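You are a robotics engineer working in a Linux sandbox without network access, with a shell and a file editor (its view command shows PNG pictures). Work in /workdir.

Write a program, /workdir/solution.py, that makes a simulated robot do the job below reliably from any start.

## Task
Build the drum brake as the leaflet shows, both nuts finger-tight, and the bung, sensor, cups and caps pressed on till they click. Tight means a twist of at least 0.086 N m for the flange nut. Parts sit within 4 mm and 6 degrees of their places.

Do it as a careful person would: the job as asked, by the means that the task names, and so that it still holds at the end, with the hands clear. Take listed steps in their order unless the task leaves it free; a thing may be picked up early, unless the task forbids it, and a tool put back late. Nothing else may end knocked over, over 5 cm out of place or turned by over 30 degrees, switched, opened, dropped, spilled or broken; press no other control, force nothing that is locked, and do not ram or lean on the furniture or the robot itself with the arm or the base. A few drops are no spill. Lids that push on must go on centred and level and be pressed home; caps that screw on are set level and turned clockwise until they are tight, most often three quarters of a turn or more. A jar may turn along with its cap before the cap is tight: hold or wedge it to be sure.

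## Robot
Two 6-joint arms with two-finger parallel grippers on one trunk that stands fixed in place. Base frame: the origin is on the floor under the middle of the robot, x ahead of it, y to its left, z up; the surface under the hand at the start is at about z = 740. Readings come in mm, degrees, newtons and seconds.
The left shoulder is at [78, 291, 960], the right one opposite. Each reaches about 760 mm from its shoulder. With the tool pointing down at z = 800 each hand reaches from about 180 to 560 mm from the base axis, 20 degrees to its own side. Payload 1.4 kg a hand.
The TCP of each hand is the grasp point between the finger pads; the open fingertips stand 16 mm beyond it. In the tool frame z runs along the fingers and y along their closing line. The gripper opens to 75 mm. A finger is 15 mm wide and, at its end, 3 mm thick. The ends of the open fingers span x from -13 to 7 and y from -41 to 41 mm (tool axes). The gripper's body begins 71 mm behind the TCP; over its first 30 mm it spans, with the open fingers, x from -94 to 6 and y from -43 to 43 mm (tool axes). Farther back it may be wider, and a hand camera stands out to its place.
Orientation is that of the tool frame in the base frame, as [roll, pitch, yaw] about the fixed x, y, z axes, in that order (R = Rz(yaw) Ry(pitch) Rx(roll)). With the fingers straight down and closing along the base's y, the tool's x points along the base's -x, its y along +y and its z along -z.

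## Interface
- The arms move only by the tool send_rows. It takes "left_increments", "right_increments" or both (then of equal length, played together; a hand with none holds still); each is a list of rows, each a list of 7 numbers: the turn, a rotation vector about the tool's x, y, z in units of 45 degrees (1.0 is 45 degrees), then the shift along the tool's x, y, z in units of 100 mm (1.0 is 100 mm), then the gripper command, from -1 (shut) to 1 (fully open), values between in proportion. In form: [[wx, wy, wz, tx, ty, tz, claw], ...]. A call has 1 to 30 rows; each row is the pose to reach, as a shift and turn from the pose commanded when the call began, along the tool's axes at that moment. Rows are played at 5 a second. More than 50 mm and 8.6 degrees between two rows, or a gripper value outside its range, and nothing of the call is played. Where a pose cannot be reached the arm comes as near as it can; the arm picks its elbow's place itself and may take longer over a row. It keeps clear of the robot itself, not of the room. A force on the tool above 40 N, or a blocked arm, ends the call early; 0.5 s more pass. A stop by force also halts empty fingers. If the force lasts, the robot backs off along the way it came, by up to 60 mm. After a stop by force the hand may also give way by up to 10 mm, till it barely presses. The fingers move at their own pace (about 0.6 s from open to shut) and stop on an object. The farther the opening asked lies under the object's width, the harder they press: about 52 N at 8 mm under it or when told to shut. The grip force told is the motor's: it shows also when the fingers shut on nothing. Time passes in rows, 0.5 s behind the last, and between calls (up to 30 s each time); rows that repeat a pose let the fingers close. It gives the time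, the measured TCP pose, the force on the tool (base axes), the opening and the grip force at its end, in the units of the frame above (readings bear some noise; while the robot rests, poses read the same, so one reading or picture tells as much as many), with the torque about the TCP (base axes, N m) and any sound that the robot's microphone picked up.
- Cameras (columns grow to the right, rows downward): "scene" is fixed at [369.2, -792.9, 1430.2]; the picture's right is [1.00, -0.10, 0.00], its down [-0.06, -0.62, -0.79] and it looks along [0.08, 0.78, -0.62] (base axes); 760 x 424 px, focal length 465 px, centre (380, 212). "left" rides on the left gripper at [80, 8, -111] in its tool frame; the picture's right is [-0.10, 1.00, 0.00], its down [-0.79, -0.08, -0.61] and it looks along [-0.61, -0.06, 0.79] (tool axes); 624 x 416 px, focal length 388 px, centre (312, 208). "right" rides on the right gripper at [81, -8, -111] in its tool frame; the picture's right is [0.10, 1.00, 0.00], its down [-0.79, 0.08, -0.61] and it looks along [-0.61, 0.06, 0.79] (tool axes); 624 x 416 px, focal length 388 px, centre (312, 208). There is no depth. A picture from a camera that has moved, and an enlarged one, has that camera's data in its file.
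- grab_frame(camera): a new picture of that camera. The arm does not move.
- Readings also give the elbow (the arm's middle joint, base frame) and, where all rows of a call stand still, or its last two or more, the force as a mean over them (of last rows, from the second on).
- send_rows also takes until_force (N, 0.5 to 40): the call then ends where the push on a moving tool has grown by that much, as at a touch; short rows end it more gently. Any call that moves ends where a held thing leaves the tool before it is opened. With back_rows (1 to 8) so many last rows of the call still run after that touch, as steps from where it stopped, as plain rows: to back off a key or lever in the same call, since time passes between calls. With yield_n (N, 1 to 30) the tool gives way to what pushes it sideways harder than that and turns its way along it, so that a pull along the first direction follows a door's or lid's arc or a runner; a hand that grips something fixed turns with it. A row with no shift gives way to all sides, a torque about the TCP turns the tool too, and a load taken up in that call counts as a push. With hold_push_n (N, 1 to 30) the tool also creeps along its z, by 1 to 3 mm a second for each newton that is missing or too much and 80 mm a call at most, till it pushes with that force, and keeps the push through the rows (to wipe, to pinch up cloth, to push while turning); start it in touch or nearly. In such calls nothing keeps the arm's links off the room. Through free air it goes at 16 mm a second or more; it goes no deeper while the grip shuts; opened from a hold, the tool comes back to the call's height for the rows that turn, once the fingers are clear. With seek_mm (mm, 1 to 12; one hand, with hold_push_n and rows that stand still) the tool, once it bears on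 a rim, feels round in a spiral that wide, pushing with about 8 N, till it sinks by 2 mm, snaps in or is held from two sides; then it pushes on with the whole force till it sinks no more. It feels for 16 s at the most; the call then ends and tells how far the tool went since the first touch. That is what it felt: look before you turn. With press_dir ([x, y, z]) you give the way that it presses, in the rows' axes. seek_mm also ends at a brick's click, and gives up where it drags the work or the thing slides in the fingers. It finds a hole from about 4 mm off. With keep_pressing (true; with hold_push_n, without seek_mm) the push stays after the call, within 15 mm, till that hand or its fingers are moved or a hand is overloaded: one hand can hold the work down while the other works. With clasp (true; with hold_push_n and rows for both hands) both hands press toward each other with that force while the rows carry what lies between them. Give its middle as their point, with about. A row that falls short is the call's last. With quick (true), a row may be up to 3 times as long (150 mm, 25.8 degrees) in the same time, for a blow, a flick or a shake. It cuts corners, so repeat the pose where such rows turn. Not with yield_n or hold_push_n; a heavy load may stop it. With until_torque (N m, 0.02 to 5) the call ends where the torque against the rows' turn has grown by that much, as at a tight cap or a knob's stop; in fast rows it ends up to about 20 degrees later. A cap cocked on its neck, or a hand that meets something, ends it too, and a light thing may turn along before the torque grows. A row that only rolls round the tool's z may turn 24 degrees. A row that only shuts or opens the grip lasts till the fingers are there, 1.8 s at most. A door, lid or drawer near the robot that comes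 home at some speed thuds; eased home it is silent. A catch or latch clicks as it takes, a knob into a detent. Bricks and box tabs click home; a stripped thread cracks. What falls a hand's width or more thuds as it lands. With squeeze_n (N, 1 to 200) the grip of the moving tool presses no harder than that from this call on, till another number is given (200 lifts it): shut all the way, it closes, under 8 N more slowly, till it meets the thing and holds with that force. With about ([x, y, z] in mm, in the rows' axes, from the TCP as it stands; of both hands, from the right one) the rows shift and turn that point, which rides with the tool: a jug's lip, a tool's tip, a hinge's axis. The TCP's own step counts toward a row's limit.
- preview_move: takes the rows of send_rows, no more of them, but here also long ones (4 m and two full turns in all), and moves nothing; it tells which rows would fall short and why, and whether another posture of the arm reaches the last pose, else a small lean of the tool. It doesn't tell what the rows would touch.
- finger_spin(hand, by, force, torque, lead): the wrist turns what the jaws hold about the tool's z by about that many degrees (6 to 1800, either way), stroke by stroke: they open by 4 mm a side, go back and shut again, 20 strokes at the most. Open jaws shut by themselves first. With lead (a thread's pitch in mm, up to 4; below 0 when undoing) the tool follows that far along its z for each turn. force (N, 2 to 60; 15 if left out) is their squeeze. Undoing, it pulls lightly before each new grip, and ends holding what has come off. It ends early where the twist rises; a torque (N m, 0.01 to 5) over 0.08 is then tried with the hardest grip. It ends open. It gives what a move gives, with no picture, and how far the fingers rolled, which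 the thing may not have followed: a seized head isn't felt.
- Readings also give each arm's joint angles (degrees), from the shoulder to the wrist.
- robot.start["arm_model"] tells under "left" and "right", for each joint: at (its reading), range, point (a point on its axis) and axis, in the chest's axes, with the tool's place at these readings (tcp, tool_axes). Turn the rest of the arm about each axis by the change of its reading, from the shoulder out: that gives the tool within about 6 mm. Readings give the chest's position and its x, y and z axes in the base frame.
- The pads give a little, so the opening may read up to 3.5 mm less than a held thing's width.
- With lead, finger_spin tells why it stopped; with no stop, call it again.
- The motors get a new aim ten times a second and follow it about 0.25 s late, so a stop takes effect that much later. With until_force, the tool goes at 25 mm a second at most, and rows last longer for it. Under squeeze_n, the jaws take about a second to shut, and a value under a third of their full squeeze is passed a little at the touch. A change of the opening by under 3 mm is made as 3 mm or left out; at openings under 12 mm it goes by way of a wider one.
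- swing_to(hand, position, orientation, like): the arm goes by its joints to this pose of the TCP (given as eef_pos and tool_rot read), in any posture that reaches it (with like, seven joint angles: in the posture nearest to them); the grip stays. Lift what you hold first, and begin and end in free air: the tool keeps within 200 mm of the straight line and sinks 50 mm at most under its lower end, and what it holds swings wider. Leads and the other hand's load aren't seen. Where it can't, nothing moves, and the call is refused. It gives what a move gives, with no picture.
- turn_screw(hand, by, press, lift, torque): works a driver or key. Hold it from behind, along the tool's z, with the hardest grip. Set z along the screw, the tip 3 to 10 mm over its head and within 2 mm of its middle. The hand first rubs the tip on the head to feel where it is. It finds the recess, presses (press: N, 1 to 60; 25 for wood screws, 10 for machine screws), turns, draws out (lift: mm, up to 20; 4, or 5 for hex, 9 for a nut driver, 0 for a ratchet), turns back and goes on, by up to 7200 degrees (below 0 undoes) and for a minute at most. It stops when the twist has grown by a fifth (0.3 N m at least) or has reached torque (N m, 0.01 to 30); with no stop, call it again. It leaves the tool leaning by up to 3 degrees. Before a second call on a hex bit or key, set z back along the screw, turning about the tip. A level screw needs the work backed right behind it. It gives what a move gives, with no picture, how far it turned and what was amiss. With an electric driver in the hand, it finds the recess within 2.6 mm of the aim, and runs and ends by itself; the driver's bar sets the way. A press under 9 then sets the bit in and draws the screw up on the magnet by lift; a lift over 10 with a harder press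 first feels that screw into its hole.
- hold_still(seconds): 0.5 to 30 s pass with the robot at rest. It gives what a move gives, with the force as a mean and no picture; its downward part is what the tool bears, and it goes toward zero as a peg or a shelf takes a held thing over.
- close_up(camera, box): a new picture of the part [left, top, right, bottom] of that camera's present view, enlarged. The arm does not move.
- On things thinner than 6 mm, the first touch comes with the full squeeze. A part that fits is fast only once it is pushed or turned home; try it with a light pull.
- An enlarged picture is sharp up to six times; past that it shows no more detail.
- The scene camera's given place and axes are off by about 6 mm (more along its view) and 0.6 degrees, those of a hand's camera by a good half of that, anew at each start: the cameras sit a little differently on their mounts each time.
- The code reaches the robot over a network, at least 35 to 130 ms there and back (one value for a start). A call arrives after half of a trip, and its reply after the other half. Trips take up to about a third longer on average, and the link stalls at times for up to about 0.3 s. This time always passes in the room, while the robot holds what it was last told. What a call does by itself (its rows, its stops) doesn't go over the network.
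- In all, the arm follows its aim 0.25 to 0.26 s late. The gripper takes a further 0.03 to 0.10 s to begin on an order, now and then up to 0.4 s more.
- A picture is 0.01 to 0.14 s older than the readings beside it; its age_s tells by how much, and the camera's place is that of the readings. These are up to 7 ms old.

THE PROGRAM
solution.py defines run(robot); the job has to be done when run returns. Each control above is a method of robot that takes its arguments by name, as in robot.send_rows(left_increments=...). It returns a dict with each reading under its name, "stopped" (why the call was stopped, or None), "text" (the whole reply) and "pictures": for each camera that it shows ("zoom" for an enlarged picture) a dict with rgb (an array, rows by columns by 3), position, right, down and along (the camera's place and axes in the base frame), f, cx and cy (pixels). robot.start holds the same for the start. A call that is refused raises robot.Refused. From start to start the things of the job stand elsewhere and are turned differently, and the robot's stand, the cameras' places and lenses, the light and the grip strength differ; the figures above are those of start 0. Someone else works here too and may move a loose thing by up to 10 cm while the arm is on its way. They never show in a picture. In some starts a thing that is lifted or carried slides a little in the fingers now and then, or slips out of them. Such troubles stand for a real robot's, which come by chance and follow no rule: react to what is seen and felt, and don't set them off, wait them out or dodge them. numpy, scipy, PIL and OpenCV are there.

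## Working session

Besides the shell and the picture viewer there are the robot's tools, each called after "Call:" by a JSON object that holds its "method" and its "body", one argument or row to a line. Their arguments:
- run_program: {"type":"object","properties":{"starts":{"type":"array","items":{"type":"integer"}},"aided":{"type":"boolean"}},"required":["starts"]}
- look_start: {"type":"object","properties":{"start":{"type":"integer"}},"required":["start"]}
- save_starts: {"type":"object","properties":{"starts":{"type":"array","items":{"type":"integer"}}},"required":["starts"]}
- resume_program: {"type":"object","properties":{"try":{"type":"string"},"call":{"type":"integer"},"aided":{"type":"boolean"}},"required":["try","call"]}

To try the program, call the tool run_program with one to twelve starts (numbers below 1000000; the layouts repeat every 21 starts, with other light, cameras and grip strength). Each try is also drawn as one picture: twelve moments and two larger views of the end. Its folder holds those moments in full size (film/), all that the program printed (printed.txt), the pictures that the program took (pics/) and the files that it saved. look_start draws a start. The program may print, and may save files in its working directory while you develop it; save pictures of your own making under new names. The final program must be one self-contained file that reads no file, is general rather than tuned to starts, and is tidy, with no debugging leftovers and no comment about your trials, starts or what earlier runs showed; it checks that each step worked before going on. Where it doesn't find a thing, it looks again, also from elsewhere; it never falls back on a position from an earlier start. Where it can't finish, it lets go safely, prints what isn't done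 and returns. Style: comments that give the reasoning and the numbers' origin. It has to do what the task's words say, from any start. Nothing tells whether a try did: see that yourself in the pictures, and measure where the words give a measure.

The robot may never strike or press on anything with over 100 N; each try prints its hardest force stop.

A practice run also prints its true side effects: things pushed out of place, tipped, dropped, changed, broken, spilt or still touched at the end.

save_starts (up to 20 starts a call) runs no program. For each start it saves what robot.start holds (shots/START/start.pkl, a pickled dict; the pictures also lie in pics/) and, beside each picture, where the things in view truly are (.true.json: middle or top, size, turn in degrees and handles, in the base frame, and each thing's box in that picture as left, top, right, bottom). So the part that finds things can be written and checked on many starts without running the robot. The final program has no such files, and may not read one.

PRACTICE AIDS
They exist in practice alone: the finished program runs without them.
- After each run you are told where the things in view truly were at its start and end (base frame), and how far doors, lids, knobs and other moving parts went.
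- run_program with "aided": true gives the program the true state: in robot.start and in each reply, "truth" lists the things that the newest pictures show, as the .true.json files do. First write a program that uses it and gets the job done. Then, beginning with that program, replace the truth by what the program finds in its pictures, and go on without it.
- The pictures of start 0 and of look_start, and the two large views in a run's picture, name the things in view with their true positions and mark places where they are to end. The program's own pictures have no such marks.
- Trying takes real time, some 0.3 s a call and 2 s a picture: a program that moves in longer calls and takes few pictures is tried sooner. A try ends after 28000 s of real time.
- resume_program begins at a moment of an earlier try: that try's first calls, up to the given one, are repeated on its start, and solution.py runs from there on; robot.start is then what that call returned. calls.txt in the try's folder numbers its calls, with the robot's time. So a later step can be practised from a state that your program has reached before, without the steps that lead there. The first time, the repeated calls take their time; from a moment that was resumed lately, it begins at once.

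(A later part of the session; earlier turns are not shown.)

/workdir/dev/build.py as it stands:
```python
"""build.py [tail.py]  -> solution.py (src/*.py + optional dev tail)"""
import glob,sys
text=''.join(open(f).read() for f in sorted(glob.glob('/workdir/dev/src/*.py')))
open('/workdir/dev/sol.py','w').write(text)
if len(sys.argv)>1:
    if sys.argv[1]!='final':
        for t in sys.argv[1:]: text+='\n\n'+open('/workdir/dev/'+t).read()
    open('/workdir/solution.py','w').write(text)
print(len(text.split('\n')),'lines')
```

View /workdir/runs/029_start1/film.png

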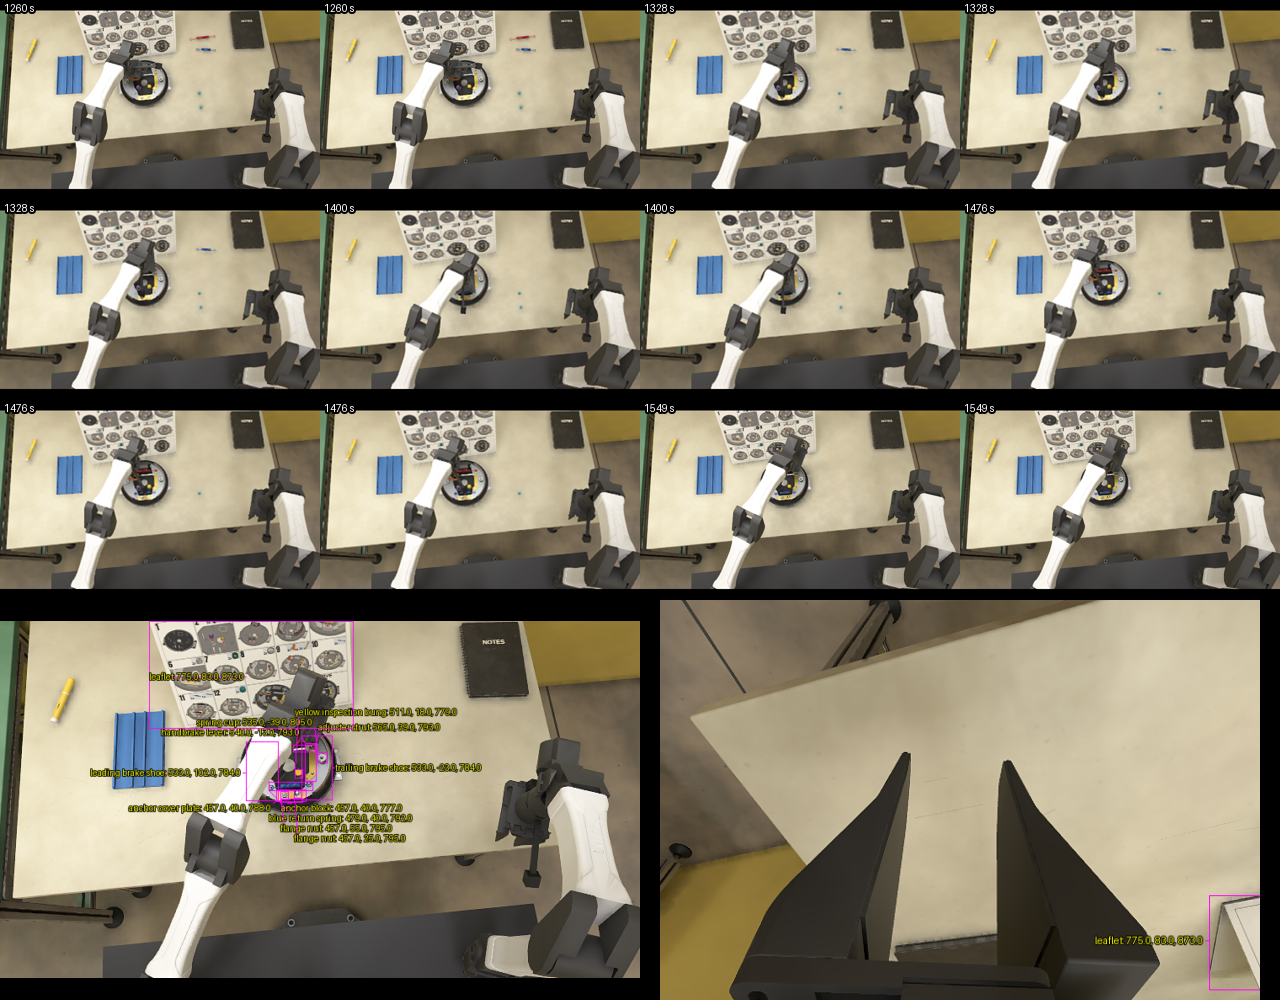

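```bash
cd /workdir/dev; wc -l src/*; cat src/70_job*
```

```text
  221 src/10_geo.py
  214 src/20_parts.py
  273 src/30_vision.py
  315 src/40_arm.py
  185 src/50_scene.py
  192 src/60_plan.py
  319 src/70_job.py
 1719 total


# ---------------------------------------------------------------- the job

SLID = (2, 2, 2, 4, 4, 4)   # how far a part may slide in the fingers, or shift as it is let go
SEEN = 0.5                  # the least quality of a true fit from close by; most are at 0.6 to 0.8
SURE = 0.68                 # no false sighting scores this high
PITCH = 1.25                # of the M8 studs
LAST_ROLL = -108.0          # where a stroke on a nut ends, just short of the wrist's limit
TIGHT = 0.22                # N m: the task's 0.086, the wrist's friction of up to 0.07, and some to spare


def spin_pose(arm, nut, tilt, roll):
    """The tool's pose on a nut at this place, with the fingertips well above its flange."""
    x, y, _ = nut[:3, 3] - AXES[arm.side]
    return (shift(*nut[:3, 3] + 9 * UP) @ turn(z=np.degrees(np.arctan2(y, x))) @ turn(y=-tilt) @ turn(z=roll)
            @ turn(y=180) @ shift(z=-14))


def wishes(kind):
    """The ways in which a kind of part is laid out."""
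    return [(kind, 0, "tray" if kind.in_tray else "table")] + [(kind, 90, "table")] * (kind is SENSOR)


class Job:
    def __init__(self, robot):
        self.scene, self.mirages = Scene(robot), []
        self.arm = self.scene.arms[1]
        self.views = [(arm, np.array([x, 20 + side * y, TABLE])) for arm, side in zip(self.scene.arms[::-1], (-1, 1))
                      for x, y in ((380, 40), (345, 250), (430, 250), (515, 250), (600, 250))]

    def use(self, arm):
        """Only one arm works at a time."""
        if arm is not self.arm:
            self.scene.park(self.arm)
        self.arm = arm

    # ------------------------------------------------------------ finding

    def find_plate(self):
        """Finds the plate. Seen from three sides, it also tells each arm's errors."""
        scene = self.scene
        for arm, side in zip(scene.arms, (1, -1)):
            self.use(arm)
            for distance, tilt, sideways, roll in ((330, 0, 0, 0), (270, -10, 0, 50), (270, 15, 15, -40)):
                middle = scene.plate.pose[:3, 3] if scene.plate else np.array([520, 20, FLOOR])
                arm.travel(scene.viewpoint(arm, middle, distance, tilt, side * sideways, side * roll, 0.17))
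                picture = arm.picture()
                if not scene.plate:
                    scene.find_plate(arm, picture)
                if scene.plate:
                    scene.measure(arm, picture, scene.plate)

    def survey(self, views, needed):
        """Looks at these points for all that is missing, till the needed kinds are surely found."""
        scene, counts = self.scene, {kind: len(kind.seats) or 1 for kind in STEPS + [TRAY]}
        sightings = [Sighting(thing.kind, thing.place, np.inf, -1) for thing in scene.things if thing.kind in counts]
        for arm, point in views:
            sure = [one.kind for one in choose(sightings, counts) if one.score > SURE]
            kinds = [kind for kind in counts if sure.count(kind) < counts[kind]]
            if not set(kinds) & set(needed):
                break
            self.use(arm)
            arm.travel(scene.viewpoint(arm, point, 290))
            picture = arm.picture()
            scene.measure(arm, picture, scene.plate)
            found = scene.search(arm, picture, [wish for kind in kinds if kind not in (NUT, CUP) for wish in wishes(kind)])
            faint = [wish for kind in kinds if kind in (NUT, GREEN, CUP) for wish in wishes(kind)]
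            for box in ([0, 0, 330, 220], [294, 0, 624, 220]) if faint else ():
                found += scene.search(arm, arm.picture(box), faint)
            for one in found:
                one.score -= 0.2 * sum(kind is one.kind and norm(middle - one.middle) < 15 for kind, middle in self.mirages)
            sightings += found
        for one in choose(sightings, counts):
            if one.view >= 0:
                scene.add(one.kind, one.place, 4, 4, 0.3, 0.2, 0.2, 3)

    def look_for(self, kind, point):
        """Searches for a part round a point first, then all over the table."""
        arm = min(self.scene.arms, key=lambda arm: norm((point - AXES[arm.side])[:2]) - 60 * (arm is self.arm))
        out = unit((point - AXES[arm.side]) * (1, 1, 0))
        points = [np.r_[point[:2], TABLE] + step * out for step in (-20, -85, 45)]
        self.survey([(arm, point) for point in points if self.scene.viewpoint(arm, point, 290) is not None]
                    + sorted(self.views, key=lambda view: (view[0] is not arm, norm(view[1] - point))), [kind])

    def forget(self, thing):
        """A part on the tray may have gone with the tray."""
        self.scene.things = [one for one in self.scene.things if one is not thing and not
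                             (thing.kind.in_tray and not thing.holder and not one.seat and (one.kind.in_tray or one.kind is TRAY))]

    # ------------------------------------------------------------ taking and leaving

    def pick(self, thing, plan):
        scene, arm, grasp = self.scene, plan.arm, plan.grasp

        def goal(lift, out=1):
            return shift(*plan.way_in * out + lift * UP) @ thing.pose @ plan.first @ grasp.tool

        self.use(arm)
        arm.set_width(plan.openings[0])
        above = thing.corners[:, 2].max() + 6 - apply(goal(0), FINGER_SIDE)[:, 2].min()
        arm.travel(goal(above + 12) @ shift(z=-22))   # back along the tool, so that a tilted camera has it in view
        if scene.look(arm, [thing], thing.corners) < SEEN:
            self.mirages.append((thing.kind, thing.middle))
            raise Mishap("it isn't where it was seen")
        arm.glide(goal(above))
        scene.look(arm, [thing], thing.corners)
        arm.settle(goal(above), 3, 4)
        blocked = arm.glide(arm.steady(goal(0.5), 1), 5, until_force=TOUCH)
        if plan.way_in.any() and not blocked:
            blocked = arm.glide(arm.steady(goal(0.5, 0), 1), 5, until_force=TOUCH)
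        if not blocked:
            arm.settle(goal(0, 0), 2, 0.9)
            arm.open_to(0)
        if blocked or not -4.5 < arm.width - grasp.grip.width < 2:
            arm.open_to(plan.openings[0])
            arm.glide(goal(3), 10)
            arm.glide(goal(above), 10)
            raise Mishap("the fingers didn't get hold of it")
        # The fingers have pushed it into line; along them it is where it was seen.
        point = grasp.grip.point
        held = apply(inv(arm.tool) @ thing.pose @ plan.first, point) * (1, 0, 1)
        thing.restart(shift(*held - apply(inv(grasp.tool), point)) @ inv(grasp.tool), 1, 0.3, 1, 0.7, 1, 0.7)
        thing.holder, arm.load = arm, thing
        start = arm.tool
        if plan.way_out.any():
            arm.glide(shift(*plan.way_out + 2 * UP) @ start, 10)
        arm.glide(shift(*plan.way_out + 40 * UP) @ start, 20)
        scene.look(arm, [thing], thing.corners, SLID)

    def release(self, thing, plan, fall):
        arm, place = plan.arm, thing.place
        self.scene.belief.tie(thing.rows, thing.slope(), spread(0.5, 0.5, 0.7, 1, 1, 0.5))
        thing.pose, thing.holder, arm.load = shift(z=-fall) @ place, None, None
        arm.open_to(plan.openings[1])
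        arm.glide(shift(z=45) @ arm.tool, 15)
        thing.pose = thing.pose @ inv(plan.last)
        thing.belief.tie(thing.rows, thing.belief.widen(thing.rows, carry(plan.last)), np.zeros((6, 6)))

    def set_down(self, thing, plan):
        """Stands a held part on the table. The touch tells the height better than the arm does."""
        scene, arm = self.scene, plan.arm

        def goal(lift):
            return shift(z=lift) @ plan.goal @ plan.last @ inv(thing.pose)

        arm.travel(goal(20))
        scene.look(arm, [scene.plate, thing], None, SLID)
        arm.glide(goal(6), 8)
        arm.glide(arm.steady(goal(-10), 1), 4, until_force=6)
        self.release(thing, plan, 0)
        flat = thing.pose @ inv(plan.goal)
        thing.restart(shift(*(thing.pose - plan.goal)[:2, 3]) @ plan.goal @ turn(z=heading(flat)), 3, 3, 0.3, 0.2, 0.2, 3)
        scene.look(arm, [thing], thing.corners)

    # ------------------------------------------------------------ fitting

    def carriers(self, kind, seat):
        """The seated parts whose pins it goes onto, each with its pin's place in the plate's frame."""
        return [(thing, np.array([x, y, seat[2] + kind.travel])) for carrier, x, y in kind.pegs
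                for thing in self.scene.things if thing.kind is carrier and norm(np.subtract((x, y), seat[:2])) < kind.size]

    def seat_of(self, kind, seat):
        """Where a part belongs: as in the leaflet, but following the pins that it goes onto."""
        plate, pose = self.scene.plate.pose, shift(*seat)
        pins = [(pin, apply(inv(plate) @ thing.pose, pin - thing.seat)) for thing, pin in self.carriers(kind, seat)]
        if pins:
            drawn, found = (np.array(points) * (1, 1, 0) for points in zip(*pins))
            yaw = np.degrees(np.angle(complex(*(found[-1] - found[0])[:2]) * complex(*(drawn[-1] - drawn[0])[:2]).conjugate()))
            pose = shift(*found.mean(0)) @ turn(z=yaw) @ shift(*-drawn.mean(0)) @ pose
        return plate @ pose

    def push_home(self, thing):
        """Presses on a part's top with the shut fingers."""
        scene, arm = self.scene, self.arm
        rot = shift(*-arm.tool[:3, 3]) @ arm.tool
        tip = min(apply(rot, FINGER_SIDE), key=lambda point: point[2])

        def goal(lift):
            return shift(*apply(thing.pose, (0, 0, 2 * thing.kind.middle[2])) - tip + lift * UP) @ rot

        arm.open_to(18 if thing.kind is CUP else 0)   # a cup's rim is pressed on both sides of the pin
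        arm.glide(goal(8))
        scene.look(arm, [scene.plate, thing], thing.corners)
        arm.glide(goal(-2), 3)
        clicked = arm.press()
        arm.glide(goal(30), 15)
        return clicked

    def screw_home(self, thing, seat):
        """Spins a nut that stands on its stud down, stroke by stroke. Tells whether it got tight on its seat."""
        scene, stud, trim = self.scene, self.seat_of(NUT, seat), np.zeros(3)

        def height():
            return (thing.pose - self.seat_of(NUT, seat))[2, 3]

        def goal(roll, lift=0.0):
            return spin_pose(arm, shift(z=max(height(), 0) + lift) @ self.seat_of(NUT, seat), tilt, roll)

        def rolled():
            return stance_of(arm.side, arm.tool @ inv(arm.bend))[5]

        def roll_to(last, step, **options):
            rolls = np.linspace(rolled(), last, int(np.ceil(abs(last - rolled()) / step)) + 1)[1:]
            return arm.send([shift(*trim) @ pose_of(arm.side, arm.stance_for(goal(roll))) for roll in (*rolls, last)],
                            quick=step > ROW_TURN, **options)

        def resists():
            """A stop may come from the joints' friction, so the twist is read at rest. It grows by 0.02 N m a degree."""
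            for _ in range(4):
                if rolled() > LAST_ROLL - 2:
                    arm.send([arm.command @ turn(z=4)] * 3)
                if arm.twist > TIGHT:
                    return True
            return False

        # Strokes by a multiple of 60 degrees meet the flats again. The wrist stands 44 mm beside the tool's axis, so
        # that long ones take more reach. The pads put up with a lean of a few degrees.
        tilt, span, arm = next((tilt, span, arm) for tilt in range(12) for span in (180, 120, 60) for arm in scene.arms
                               if (tilt <= 2 or span == 60) and all(arm.strain(spin_pose(arm, stud, tilt, LAST_ROLL + roll)) < np.inf
                                                                    for roll in range(0, span + 1, 15)))
        first = LAST_ROLL + span
        self.use(arm)
        arm.set_width(23)
        arm.travel(goal(first, 20))
        scene.look(arm, [scene.plate, thing], thing.corners)
        arm.glide(goal(first), 5, until_force=TOUCH)
        trim += (arm.command - arm.reading)[:3, 3]
        for stroke in range(1, 10 * 360 // span):   # it takes six turns
            trim += np.clip(0.5 * (goal(first) - arm.tool)[:3, 3], -1.5, 1.5)
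            arm.open_to(0)
            near = height() < 1 + PITCH * span / 360
            tight = near and stroke > 1 and arm.twist > TIGHT / 2 and resists()
            while not tight and rolled() > LAST_ROLL + 10 and roll_to(LAST_ROLL, 7 if near else 15, until_torque=0.13):
                tight = resists()
            arm.open_to(23)
            turned = first - rolled()
            thing.pose = shift(z=-min(PITCH * turned / 360, max(height(), 0))) @ thing.pose @ turn(z=-turned)
            thing.doubt(0.05, 0.05, 0.2, 0.05, 0.05, 10)
            if not tight:
                roll_to(first, 15)
            if near or tight or stroke * span % 360 == 0:
                scene.look(arm, [scene.plate, thing], thing.corners)
            if tight:
                break
        arm.glide(shift(z=30) @ arm.tool, 10)
        return tight and height() < 1.6

    def put(self, thing, plan, seat):
        scene, arm, kind = self.scene, plan.arm, thing.kind
        carriers = list(dict.fromkeys(thing for thing, _ in self.carriers(kind, seat)))

        def goal(lift):
            tool = shift(z=lift) @ self.seat_of(kind, seat) @ plan.last @ inv(thing.pose)
            return arm.steady(tool, np.degrees(0.4 / kind.size), thing.pose[:3, 3])

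        def look():
            """Measures where the part is from its seat: its height, and how far it is off sideways."""
            points = np.r_[thing.corners, apply(self.seat_of(kind, seat) @ plan.last, kind.shape.corners)]
            scene.look(arm, [scene.plate, *carriers, thing], points, SLID)
            off = (thing.place - self.seat_of(kind, seat))[:3, 3]
            return off[2], norm(off[:2])

        arm.travel(goal(kind.travel + 16))
        arm.sounds = ""
        scene.look(arm, [scene.plate, *carriers, thing], None, SLID)
        for attempt in range(6):
            arm.glide(goal(kind.travel + 4), 8)
            look()
            arm.wriggle(goal(kind.travel - 5), 1 + 0.3 * attempt, 9)
            height, off = look()
            if height < kind.travel - 2 or kind.clicks and off < 0.9:
                break
            arm.glide(goal(kind.travel + 14), 8)
        if not kind.clicks or height > 6:
            arm.glide(goal(kind.drop + 2), 6, until_force=12)
            for _ in range(4):
                arm.wriggle(goal(kind.drop - 2), 0.8, 6, 0.5, thing.middle)
                if look()[1] < 1.5:
                    break
        clicked = kind.clicks and arm.press(28)
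        arm.ease()
        height, off = look()
        self.release(thing, plan, 0 if kind is NUT else height)
        if kind is NUT and not self.screw_home(thing, seat):
            raise Mishap("the nut didn't get tight")
        if kind.clicks and not clicked:
            clicked = self.push_home(thing)
        scene.look(arm, [scene.plate, thing], thing.corners, SLID)
        if kind.clicks and not clicked:
            raise Mishap("it didn't click")
        thing.seat = seat

    def fit_part(self, kind, seat):
        scene, point = self.scene, np.array([400, 0, TABLE])
        for attempt in range(6):
            if not any(thing.kind is kind and not thing.seat for thing in scene.things):
                self.look_for(kind, point)
            goal = shift(z=kind.drop) @ self.seat_of(kind, seat)
            plans = [(plan_step(scene, thing, goal), thing) for thing in scene.things if thing.kind is kind and not thing.seat]
            plans = [one for one in plans if one[0]]
            if not plans:
                return False
            plan, thing = min(plans, key=lambda one: one[0].cost)
            try:
                self.pick(thing, plan)
                if plan.goal is goal:
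                    self.put(thing, plan, seat)
                    return True
                self.set_down(thing, plan)
            except Mishap as mishap:
                print(f"{kind.name}: {mishap}")
                point = thing.middle
                self.forget(thing)
                plan.arm.load = thing.holder = None
                if norm((point - scene.plate.pose[:3, 3])[:2]) < 110:
                    return False
                self.look_for(kind, point)
        return False
```

```bash
cd /workdir/dev; cat src/40_arm*; cat dv.py; cat mk.sh; cat opt.py; cat rec.py
```

```text
# ---------------------------------------------------------------- what is believed, and how surely

class Belief:
    """One Kalman filter for the errors of both arms and of all things, which keep their estimates themselves."""

    def __init__(self):
        self.cov, self.members = np.zeros((0, 0)), []

    def join(self, member, cov):
        """Takes a member in and tells its rows."""
        self.members.append(member)
        self.cov = block_diag(self.cov, cov)
        return slice(len(self.cov) - len(cov), len(self.cov))

    def widen(self, rows, slope):
        """A slope by some rows as one by all of them."""
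        full = np.zeros((len(slope), len(self.cov)))
        full[:, rows] = slope
        return full

    def learn(self, slope, step, before, after):
        """Passes on that a quantity with this slope has moved by a step, and its covariance from before to after."""
        gain = np.linalg.solve(before, slope @ self.cov).T
        for member in self.members:
            member.correct(gain[member.rows] @ step)
        self.cov -= gain @ (before - after) @ gain.T
        self.cov = (self.cov + self.cov.T) / 2

    def tie(self, rows, slope, noise):
        """From now on these rows' error is what the slope makes of the present errors, plus noise."""
        self.cov[rows] = slope @ self.cov
        self.cov[:, rows] = self.cov @ slope.T
        self.cov[rows, rows] += noise


# ---------------------------------------------------------------- the arms
# The links' sizes come from robot.start["arm_model"] and from readings at many poses. Each arm turns about an upright
# axis; shoulder, elbow and wrist pitch work in that plane; then the wrist leans sideways and rolls.

AXES = dict(left=np.array([60.0, 300.0, 960.0]), right=np.array([60.0, -300.0, 960.0]))
UPPER_ARM, FOREARM, WRIST_LINK, SHOULDER_OUT = 264.0, 252.3, 74.0, 20.0
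WRIST_TO_TOOL = turn(y=180) @ shift(44.3, 0, 166.3)
STRETCH = 511.0          # from shoulder to wrist; a straighter elbow no longer follows well
ROW_SHIFT, ROW_TURN = 42.0, 7.5   # a little under what one row may do
# The first joint's link trails its motor by this much, as pictures of the plate showed, and the others' by less.
BACKLASH = np.array([0.14, 0.04, 0.0, 0.0, 0.0, 0.0])
GIVE = 0.7               # mm that the aim lies beyond the reading for each newton that the tool presses with
TOUCH = 9.0              # N; friction and the heaviest part's weight show as up to 7


class Mishap(Exception):
    """Something went wrong with a part, which has to be found and taken anew."""


def stance_of(side, pose):
    """A tool pose as the arm's azimuth, its wrist's distance out from and up from the shoulder, tilt, lean and roll."""
    wrist = pose @ inv(WRIST_TO_TOOL)
    x, y, z = wrist[:3, 3] - AXES[side]
    azimuth = np.degrees(np.arctan2(y, x))
    rot = turn(z=-azimuth) @ wrist
    tilt = -np.arctan2(rot[0, 2], rot[2, 2])
    return np.array([azimuth, np.hypot(x, y) - SHOULDER_OUT - WRIST_LINK * np.sin(tilt), z + WRIST_LINK * np.cos(tilt),
                     *np.degrees([tilt, np.arcsin(-rot[1, 2]), np.arctan2(rot[1, 0], rot[1, 1])])])


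def pose_of(side, stance):
    azimuth, out, up, tilt, sideways, roll = stance
    return (shift(*AXES[side]) @ turn(z=azimuth) @ shift(SHOULDER_OUT + out, 0, up) @ turn(y=-tilt)
            @ shift(z=-WRIST_LINK) @ turn(x=sideways) @ turn(z=roll) @ WRIST_TO_TOOL)


def joints_of(stance):
    azimuth, out, up, tilt, sideways, roll = stance
    bend = np.arccos(np.clip((out ** 2 + up ** 2 - UPPER_ARM ** 2 - FOREARM ** 2) / (2 * UPPER_ARM * FOREARM), -1, 0.9995))
    shoulder = np.arctan2(out, up) - np.arctan2(FOREARM * np.sin(bend), UPPER_ARM + FOREARM * np.cos(bend))
    shoulder, bend = np.degrees([shoulder, bend])
    return np.array([azimuth, shoulder, bend, 180 - tilt - shoulder - bend, sideways, roll])


def stance_at(joints):
    azimuth, shoulder, bend, pitch, sideways, roll = joints
    angles, links = np.radians([shoulder, shoulder + bend]), np.array([UPPER_ARM, FOREARM])
    return np.array([azimuth, links @ np.sin(angles), links @ np.cos(angles), 180 - shoulder - bend - pitch, sideways, roll])


def in_reach(stance, stretch=STRETCH):
    return np.r_[stance[0], min(stance[1], np.sqrt(max(stretch ** 2 - stance[2] ** 2, 0))), stance[2:]]


def between(first, last, step=ROW_SHIFT):
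    """Poses along the straight way from one pose to another."""
    way, spin = last[:3, 3] - first[:3, 3], to_twist(inv(first) @ last)[3:]
    count = int(max(norm(way) / step, norm(spin) / ROW_TURN)) + 1
    return [shift(*way * share) @ first @ turn(*spin * share) for share in np.arange(1, count + 1) / count]


class Arm:
    """One arm. Its true joints are the readings plus slowly changing offsets plus the play of the moment."""

    def __init__(self, robot, side, belief):
        self.robot, self.side, self.belief = robot, side, belief
        self.offset, self.play, self.bend = np.zeros(6), np.zeros(6), np.eye(4)
        # The task tells of 2 to 6 degrees at the hand; pictures of the plate put nearly all of it in the wrist.
        self.rows = belief.join(self, block_diag(spread(0.4, 1.0, 1.4, 2.5, 2, 3), spread(0.1, *[0.05] * 5),
                                                 spread(2, 1.5, 5, 0.3, 0.6, 0.3)))
        self.read(robot.start)
        self.command, self.claw, self.load, self.sounds = self.reading, 1.0, None, ""
        data = robot.start["pictures"][side]
        camera = shift(*data["position"])
        camera[:3, :3] = Rotation.from_matrix(np.c_[data["right"], data["down"], data["along"]]).as_matrix()
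        self.mount = inv(self.reading) @ camera
        self.calibrate(Picture(data, None))

    def correct(self, change):
        self.offset, self.play = self.offset + change[:6], self.play + change[6:12]
        self.bend = self.bend @ from_twist(change[12:])

    def read(self, reply):
        self.reading = shift(*reply[self.side + "_eef_pos"])
        self.reading[:3, :3] = Rotation.from_euler("xyz", reply[self.side + "_tool_rot"], degrees=True).as_matrix()
        self.joints = joints_of(stance_of(self.side, self.reading))
        self.width, self.force = reply[self.side + "_width"], np.array(reply[self.side + "_force"])
        self.twist = -self.reading[:3, 2] @ reply[self.side + "_ft_torque"]   # against a clockwise roll

    def follow(self, reply):
        """Takes a reply's readings in. Whatever has moved is less sure than before."""
        before, was, force = self.joints, self.reading, self.force
        self.read(reply)
        self.sounds += str(reply.get("heard") or "")
        moved, far = self.joints - before, norm(self.reading[:3, 3] - was[:3, 3])
        far += 3 * norm(to_twist(inv(was) @ self.reading)[3:])
        kept = np.exp(-far / 6)
        self.play = np.clip(self.play * np.where(BACKLASH > 0, 1, kept) - moved * (BACKLASH > 0),
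                            -np.maximum(BACKLASH, np.abs(self.play)), np.maximum(BACKLASH, np.abs(self.play)))
        # A push bends the joints, by about 0.2 mm at the tool for each newton.
        bent = spread(0.01, 0.02, 0.03, 0.04, 0.02, 0) * max(norm(self.force - force) - 2, 0) ** 2
        noise = block_diag(spread(0.03, 0.05, 0.05, 0.1, 0.1, 0.1) * far / 200,
                           spread(0.05, 0.03, 0.04, 0.08, 0.08, 0.1) * (1 - kept ** 2) + bent, np.zeros((6, 6)))
        self.belief.tie(self.rows, self.belief.widen(self.rows, np.diag([1] * 6 + [kept] * 6 + [1] * 6)), noise)

    def tool_at(self, joints):
        return pose_of(self.side, stance_at(joints + self.offset + self.play)) @ self.bend

    @property
    def tool(self):
        """The tool's true pose, as far as it is known."""
        return self.tool_at(self.joints)

    @property
    def camera(self):
        return self.tool @ self.mount

    def slope(self):
        """How the tool's true pose changes with the filter's errors."""
        back = inv(self.tool)
        by_joint = np.array([to_twist(back @ self.tool_at(self.joints + step)) / 0.01 for step in 0.01 * np.eye(6)]).T
        return self.belief.widen(self.rows, np.c_[by_joint, by_joint, np.eye(6)])

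    def stance_for(self, goal):
        """The stance that will be read when the tool truly is at the goal; longer than the arm if that is too far."""
        stance = stance_of(self.side, goal @ inv(self.bend))
        joints = joints_of(stance)
        return stance + stance_at(joints - self.offset) - stance_at(joints)

    def strain(self, goal, short=0):
        """How awkward a true pose is for the arm: small in the middle of its ranges, infinite beyond them, unless it
        may fall so far short."""
        stance = self.stance_for(goal)
        _, _, bend, pitch, sideways, roll = joints_of(stance)
        stretch = norm(stance[1:3])
        # The wrist pitches to 88 degrees from a line that is 14 degrees off the forearm's, and rolls to 118.
        if stretch > STRETCH + short or bend > 140 or abs(pitch - 14) > 82 or abs(sideways) > 70 or abs(roll) > 112:
            return np.inf
        return (max(stretch - 470, 0) / 25) ** 2 + 2 * max(stretch - STRETCH, 0) + (roll / 90) ** 2 + (sideways / 40) ** 2

    def act(self, control, aim=None, **arguments):
        """Calls one of the robot's moves. Tells why it stopped, if it didn't get to its aim."""
        width, reply = self.width, control(**arguments)
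        self.follow(reply)
        stopped = reply["stopped"] or ("out of reach" if "out of reach" in reply["text"] else None)
        self.command = self.reading if stopped else shift(*-GIVE * self.force) @ self.reading if aim is None else aim
        if self.load and self.width < 0.4 * width:
            raise Mishap("it has slipped out of the fingers")
        return stopped

    def send(self, commands, **options):
        """Plays commanded poses, with more rows between them where one wouldn't do."""
        if not options.get("quick"):
            commands = [pose for first, last in zip([self.command] + commands, commands) for pose in between(first, last)]
        for first in range(0, len(commands), 30):
            some = commands[first:first + 30]
            steps = [to_twist(inv(self.command) @ pose) for pose in some]
            options[self.side + "_increments"] = [[*map(float, np.r_[step[3:] / 45, step[:3] / 100, self.claw])] for step in steps]
            stopped = self.act(self.robot.send_rows, some[-1], **options)
            if stopped:
                return stopped
        return None

    def set_width(self, width):
        """Sets the opening that goes with the next rows."""
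        self.claw = float(np.clip(width / 37.5 - 1, -1, 1))

    def open_to(self, width):
        self.set_width(width)
        self.send([self.command])

    def aim_for(self, goal):
        """The command for a true pose, as a step from the present one, so that the present sag is made up for."""
        way = joints_of(self.stance_for(goal)) - self.joints - self.play
        slack = (BACKLASH * np.sign(way) + self.play) * np.minimum(np.abs(way) / 0.05, 1) * (BACKLASH > 0)
        wanted = pose_of(self.side, stance_at(self.joints + way + slack))
        aim = shift(*(wanted[:3, 3] - self.reading[:3, 3])) @ self.command
        aim[:3, :3] = wanted[:3, :3] @ self.reading[:3, :3].T @ self.command[:3, :3]
        return pose_of(self.side, in_reach(stance_of(self.side, aim), STRETCH + 4))

    def steady(self, goal, within, point=(0, 0, 0)):
        """The same goal for a point of the tool, without turning if it is only by so little: the wrist sticks most."""
        if norm(to_twist(inv(self.tool) @ goal)[3:]) > within:
            return goal
        return shift(*apply(goal, point) - apply(self.tool, point)) @ self.tool

    def glide(self, goal, step=ROW_SHIFT, **options):
        """Goes straight to a true pose."""
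        return self.send(between(self.command, self.aim_for(goal), step), **options)

    def settle(self, goal, across=1.0, up=1.0):
        """Nudges the tool to a true pose. The joints stick and slip, so that full steps would only swing round it."""
        for share in (0.8, 0.6, 0.6, 0.5, 0.5):
            miss, spin = (goal - self.tool)[:3, 3], to_twist(inv(self.tool) @ goal)[3:]
            if norm(miss[:2]) < across and abs(miss[2]) < up and norm(spin) < 1.5 or norm(self.force) > TOUCH:
                break
            self.glide(shift(*share * miss) @ self.tool @ turn(*share * spin * (norm(spin) > 1.5)))

    def wriggle(self, goal, radius, rows, twist=0.0, about=None):
        """Goes to a true pose in dying circles, which free the joints of their friction and let a bevel find its way."""
        first, last = self.command, self.aim_for(goal)
        pivot = last[:3, 3] if about is None else last[:3, 3] + about - goal[:3, 3]
        commands = []
        for row in range(1, rows + 1):
            size, angle = min(2 * (1 - row / rows), 1), 2.2 * row
            drop = (first[2, 3] - last[2, 3]) * max(1 - 1.5 * row / rows, 0)
            commands.append(shift(*pivot + (size * radius * np.cos(angle), size * radius * np.sin(angle), drop))
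                            @ turn(z=size * twist * np.sin(1.5 * row)) @ shift(*-pivot) @ last)
        return self.send(commands)

    def press(self, most=37.0):
        """Presses down till a click is heard, then eases off. The robot stops at 40 N; push fits take up to 30."""
        start = self.command
        while "snap" not in self.sounds and self.force[2] < most and start[2, 3] - self.command[2, 3] < 50:
            # The soft arm also pushes sideways, which would jam the part: give way to that.
            step = np.r_[0.2 * self.force[:2], -np.clip(0.5 * (most - self.force[2]), 2, 7)]
            if self.send(between(self.command, shift(*step) @ self.command, 2.5)):
                break
        self.ease(start)
        return "snap" in self.sounds

    def ease(self, above=None):
        """Takes the push off the tool, on the way back to a command from before the push."""
        above = self.command if above is None else above
        for _ in range(5):
            if abs(self.force[2]) < 3.5:
                break
            aim = above.copy()
            aim[2, 3] = self.command[2, 3] + 0.75 * self.force[2]
            self.send(between(self.command, aim, 6))

    def travel(self, goal, clear=FLOOR + 55):
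        """Goes up, over and down to a true pose, with the hand and its load above the given height on the way over."""
        body = np.r_[hand_shape(75).corners, apply(self.load.pose, self.load.kind.shape.corners) if self.load else np.zeros((0, 3))]

        def raised(stance):
            return in_reach(stance + (0, 0, max(clear - apply(pose_of(self.side, stance), body)[:, 2].min(), 0), 0, 0, 0))

        def drawn_in(stance):
            return stance - (0, max(norm(pose_of(self.side, stance)[:2, 3] - AXES[self.side][:2]) - 550, 0), 0, 0, 0, 0)

        first, last = stance_of(self.side, self.command), in_reach(self.stance_for(goal))
        corners = [raised(first), raised(last)]
        # The leaflet stands behind the plate: a wide swing keeps well inside of it.
        if abs(first[0] - last[0]) > 8:
            corners[1:1] = [drawn_in(stance) for stance in corners]
        way = [raised(a + (b - a) * share) for a, b in zip(corners, corners[1:])
               for share in np.linspace(0, 1, 2 + int(np.abs((b - a) / (3, 36, 36, 5, 6, 6)).max()))]
        # Repeated poses keep the arm, which follows a quarter of a second late, from cutting the two corners.
        return self.send([pose_of(self.side, stance) for stance in way[:1] + way + way[-1:] + [last]])

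    def picture(self, box=None):
        reply = (self.robot.grab_frame(camera=self.side) if box is None
                 else self.robot.close_up(camera=self.side, box=[float(edge) for edge in box]))
        return Picture(next(iter(reply["pictures"].values())), self.white)

    def picture_of(self, points):
        """A picture that is enlarged round these points, but not beyond the detail that the shapes are true to."""
        pixels, size = self.lens.project(apply(inv(self.camera), points)), self.lens.size
        low, high = np.clip(pixels.min(0) - 20, 0, size), np.clip(pixels.max(0) + 20, 0, size)
        half = size / 2 * max(((high - low) / size).max(), 0.4)
        middle = np.clip((low + high) / 2, half, size - half)
        return self.picture([*middle - half, *middle + half] if half[0] < 0.4 * size[0] else None)

    def hand(self):
        """The hand as its camera sees it."""
        return hand_shape(round(self.width, 1)).at(inv(self.mount))

    def calibrate(self, picture):
        """Finds the camera's true place from the open fingers, and its colour cast from the table."""
        colours = picture.rgb[picture.covered(self.hand()) == 0]
        bright = colours.sum(1, dtype=int)
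        self.white = picture.white = np.median(colours[bright > 0.8 * np.percentile(bright, 90)], 0)
        self.lens = picture
        cov = carry(self.mount) @ spread(3, 3, 3, 0.35, 0.35, 0.35) @ carry(self.mount).T
        fit = fit_shape(picture, hand_shape(round(self.width, 1)), inv(self.mount), cov)
        if fit and fit.quality > 0.5:
            self.mount = inv(fit.pose)
# ---- dev tail: logging, overlays, checkpoints
import os as _os, io as _io, sys as _sys
np.set_printoptions(suppress=True,precision=1,linewidth=220,floatmode='fixed')
_log=open('log.txt','w')
def L(*a): print(*a,file=_log,flush=True)
_KINDS={k.name:k for k in STEPS+[TRAY,PLATE,DISH]}
class _P(_pk.Pickler):
    def persistent_id(s,o):
        if isinstance(o,Kind): return 'K'+o.name
        if isinstance(o,Rec): return 'R'
        if isinstance(o,type) and globals().get(o.__name__) is o and o.__module__==__name__: return 'C'+o.__name__
class _U(_pk.Unpickler):
    def persistent_load(s,i): return _G['robot'] if i=='R' else globals()[i[1:]] if i[0]=='C' else _KINDS[i[1:]]
_G={}
def ckpt(job,step):
    for a in job.scene.arms: a.lens.layers={}
    with open('ck_%03d.pkl'%_G['robot'].n,'wb') as f: _P(f).dump((job,step))
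    L('#### ckpt call',_G['robot'].n,'step',step,'t',_G['robot'].t,'cpu %.0f'%_time.process_time())
def _wrap(cls,name,after=None,before=None):
    f=getattr(cls,name)
    def g(s,*a,**k):
        b=before(s,*a,**k) if before else None
        r=f(s,*a,**k)
        if after: after(s,r,b,*a,**k)
        return r
    setattr(cls,name,g)
def _meas(s,q,b,arm,pic,thing,*a,**k):
    d=to_twist(inv(b[0])@inv(arm.camera)@thing.place); d[:3]=thing.place[:3,:3]@d[:3]
    L('    see',thing.kind.name[:10],'q%.2f'%q,*(('moved',d) if np.abs(d).max()>.7 else ()))
    if not hasattr(pic,'img'): pic.img=(255*(pic.rgb/255.)**.7).astype(np.uint8); pic.num=_G['robot'].n
    if q:
        for x,y in np.round(Edges(pic,thing.kind.shape,inv(arm.camera)@thing.place,b[1],350).pixels).astype(int): pic.img[y,x]=(0,255,255) if thing.kind is PLATE else (255,0,255)
    cv2.imwrite('o_%04d.jpg'%pic.num,pic.img[...,::-1],[1,92])
_wrap(Scene,'measure',_meas,lambda s,arm,pic,thing,*a,**k:(inv(arm.camera)@thing.place,s.around(arm,thing.middle,thing.kind.size,thing)))
def _sent(s,r,b,control,aim=None,**k):
    t=_G['robot'].last['text']
    extra=[l for l in t.split('\n') if not l.startswith(('left_','right_','left joints','right joints','chest','time_s','truth','stop')) and l.strip()]
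    k={x:y for x,y in k.items() if x!='press_dir' and 'incre' not in x}
    _G['last']='f%s w%.1f'%(s.force,s.width)+(' STOP '+str(r)[:110] if r else '')+(' '+str(k) if k else '')+(' TEXT '+' | '.join(extra)[:400] if extra else '')
    if not _G.get('in'): L(_G['robot'].n,' send',s.side[0],s.tool[:3,3],'r%.0f tw%.2f'%(s.joints[5],s.twist),_G['last'])
_wrap(Arm,'act',_sent)
def _in(s,*a,**k): _G['in']=1; return s.tool
def _went(name):
    def after(s,r,b,goal,*a,**k):
        _G['in']=0; L(_G['robot'].n,'',name,s.side[0],'by',goal[:3,3]-b[:3,3],'miss',s.tool[:3,3]-goal[:3,3],'%.1f'%norm(to_twist(inv(goal)@s.tool)[3:]),_G['last'])
    return after
for _n in ('glide','travel','wriggle'): _wrap(Arm,_n,_went(_n),_in)
def _looked(s,r,b,arm,things,*a,**k):
    j=_G.get('job'); t=things[-1]
    if j and _G.get('seat') and t.kind is _G['seat'][0] and s.plate in things:
        p=inv(j.seat_of(*_G['seat']))@t.place
        p=min((p@x for x in t.kind.turns(1)),key=lambda p:abs(heading(p))); L('      OFF',to_twist(p))
_wrap(Scene,'look',_looked)
_pm=plan_step
def plan_step(scene,thing,last):
    p=_pm(scene,thing,last); first=thing.pose
    L('plan',thing.kind.name,first[:3,3],'%.0f %.0f'%(heading(first),lean(first)),'NONE' if not p else '%s cost %.1f lean %.0f w%.0f in %.0f out %.0f'%(p.arm.side,p.cost,180-lean(p.grasp.tool),p.grasp.grip.width,norm(p.way_in),norm(p.way_out)),'' if not p else (stance_of(p.arm.side,first@p.first@p.grasp.tool)[3:],stance_of(p.arm.side,p.goal@p.last@p.grasp.tool)[3:]),p and p.openings,'RELAY %s'%p.goal[:2,3] if p and p.goal is not last else '')
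    return p
_print=print
def print(*a,**k):
    if 'file' not in k: L('PRINT',_G['robot'].n,*a)
    _print(*a,**k)
def _surveyed(s,r,b,*a,**k):
    for t in s.scene.things:
        if t not in b: L('FOUND',t.kind.name,t.middle,'%.0f %.0f'%(heading(t.pose),lean(t.pose)))
_wrap(Job,'survey',_surveyed,lambda s,*a,**k:list(s.scene.things))
def status(job):
    for t in job.scene.things:
        if t.seat: L('  seated',t.kind.name,to_twist(inv(job.scene.plate.pose@shift(*t.seat))@t.pose))
def run(robot):
    robot=_G['robot']=Rec(robot)
    if RESUME:
        job,first=_U(open(RESUME,'rb')).load(); robot.n=int(RESUME.split('_')[-1][:-4]); job.robot=robot
    else:
        job,first=Job(robot),0; job.find_plate(); job.survey(job.views,STEPS+[TRAY])
    _G['job']=job
    if not hasattr(job,'views'):
        job.mirages=[]; job.views=[(arm,np.array([x,20+side*y,TABLE])) for arm,side in zip(job.scene.arms[::-1],(-1,1)) for x,y in ((380,40),(345,250),(430,250),(515,250),(600,250))]
    todo=[(k,s) for k in STEPS for s in k.seats]
    for i in range(first,LAST):
        ckpt(job,i); L('=====',i,todo[i][0].name); _G['seat']=todo[i]
        try: ok=job.fit_part(*todo[i])
        except Exception:
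            import traceback; L(traceback.format_exc()); print(traceback.format_exc()[-600:]); break
        t=[t for t in job.scene.things if t.seat==todo[i][1] and t.kind is todo[i][0]]
        L('=====',ok,[to_twist(inv(job.scene.plate.pose@shift(*x.seat))@x.pose) for x in t])
        if not ok: print('failed',i,todo[i][0].name); break
    else: ckpt(job,LAST)
#!/bin/bash
# mk.sh LAST [RESUME_FILE]
cd /workdir/dev; echo "LAST=$1; RESUME='$2'" > opt.py; python3 build.py rec.py opt.py dv.py $3; python3 -m pyflakes ../solution.py 2>/dev/null | head
LAST=20; RESUME='/workdir/runs/027_start1/ck_647.pkl'
import pickle as _pk, time as _time
class Rec:
    """dev only: records every reply"""
    def __init__(s,robot):
        s.robot=robot; s.start=robot.start; s.Refused=robot.Refused; s.n=0; s.t=0; s.f=open('rec.pkl','wb'); s.put('start',{},robot.start)
    def put(s,name,kw,r):
        r=dict(r)
        if r.get('pictures'): r['pictures']={k:dict(p,rgb=cv2.imencode('.png',p['rgb'])[1].tobytes()) for k,p in r['pictures'].items()}
        _pk.dump((name,kw,r),s.f); s.f.flush()
    def __getattr__(s,name):
        def call(**kw):
            r=getattr(s.robot,name)(**kw); s.n+=1; s.last=r; s.t=r.get("time_s",s.t); s.put(name,kw,r); return r
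        return call
```

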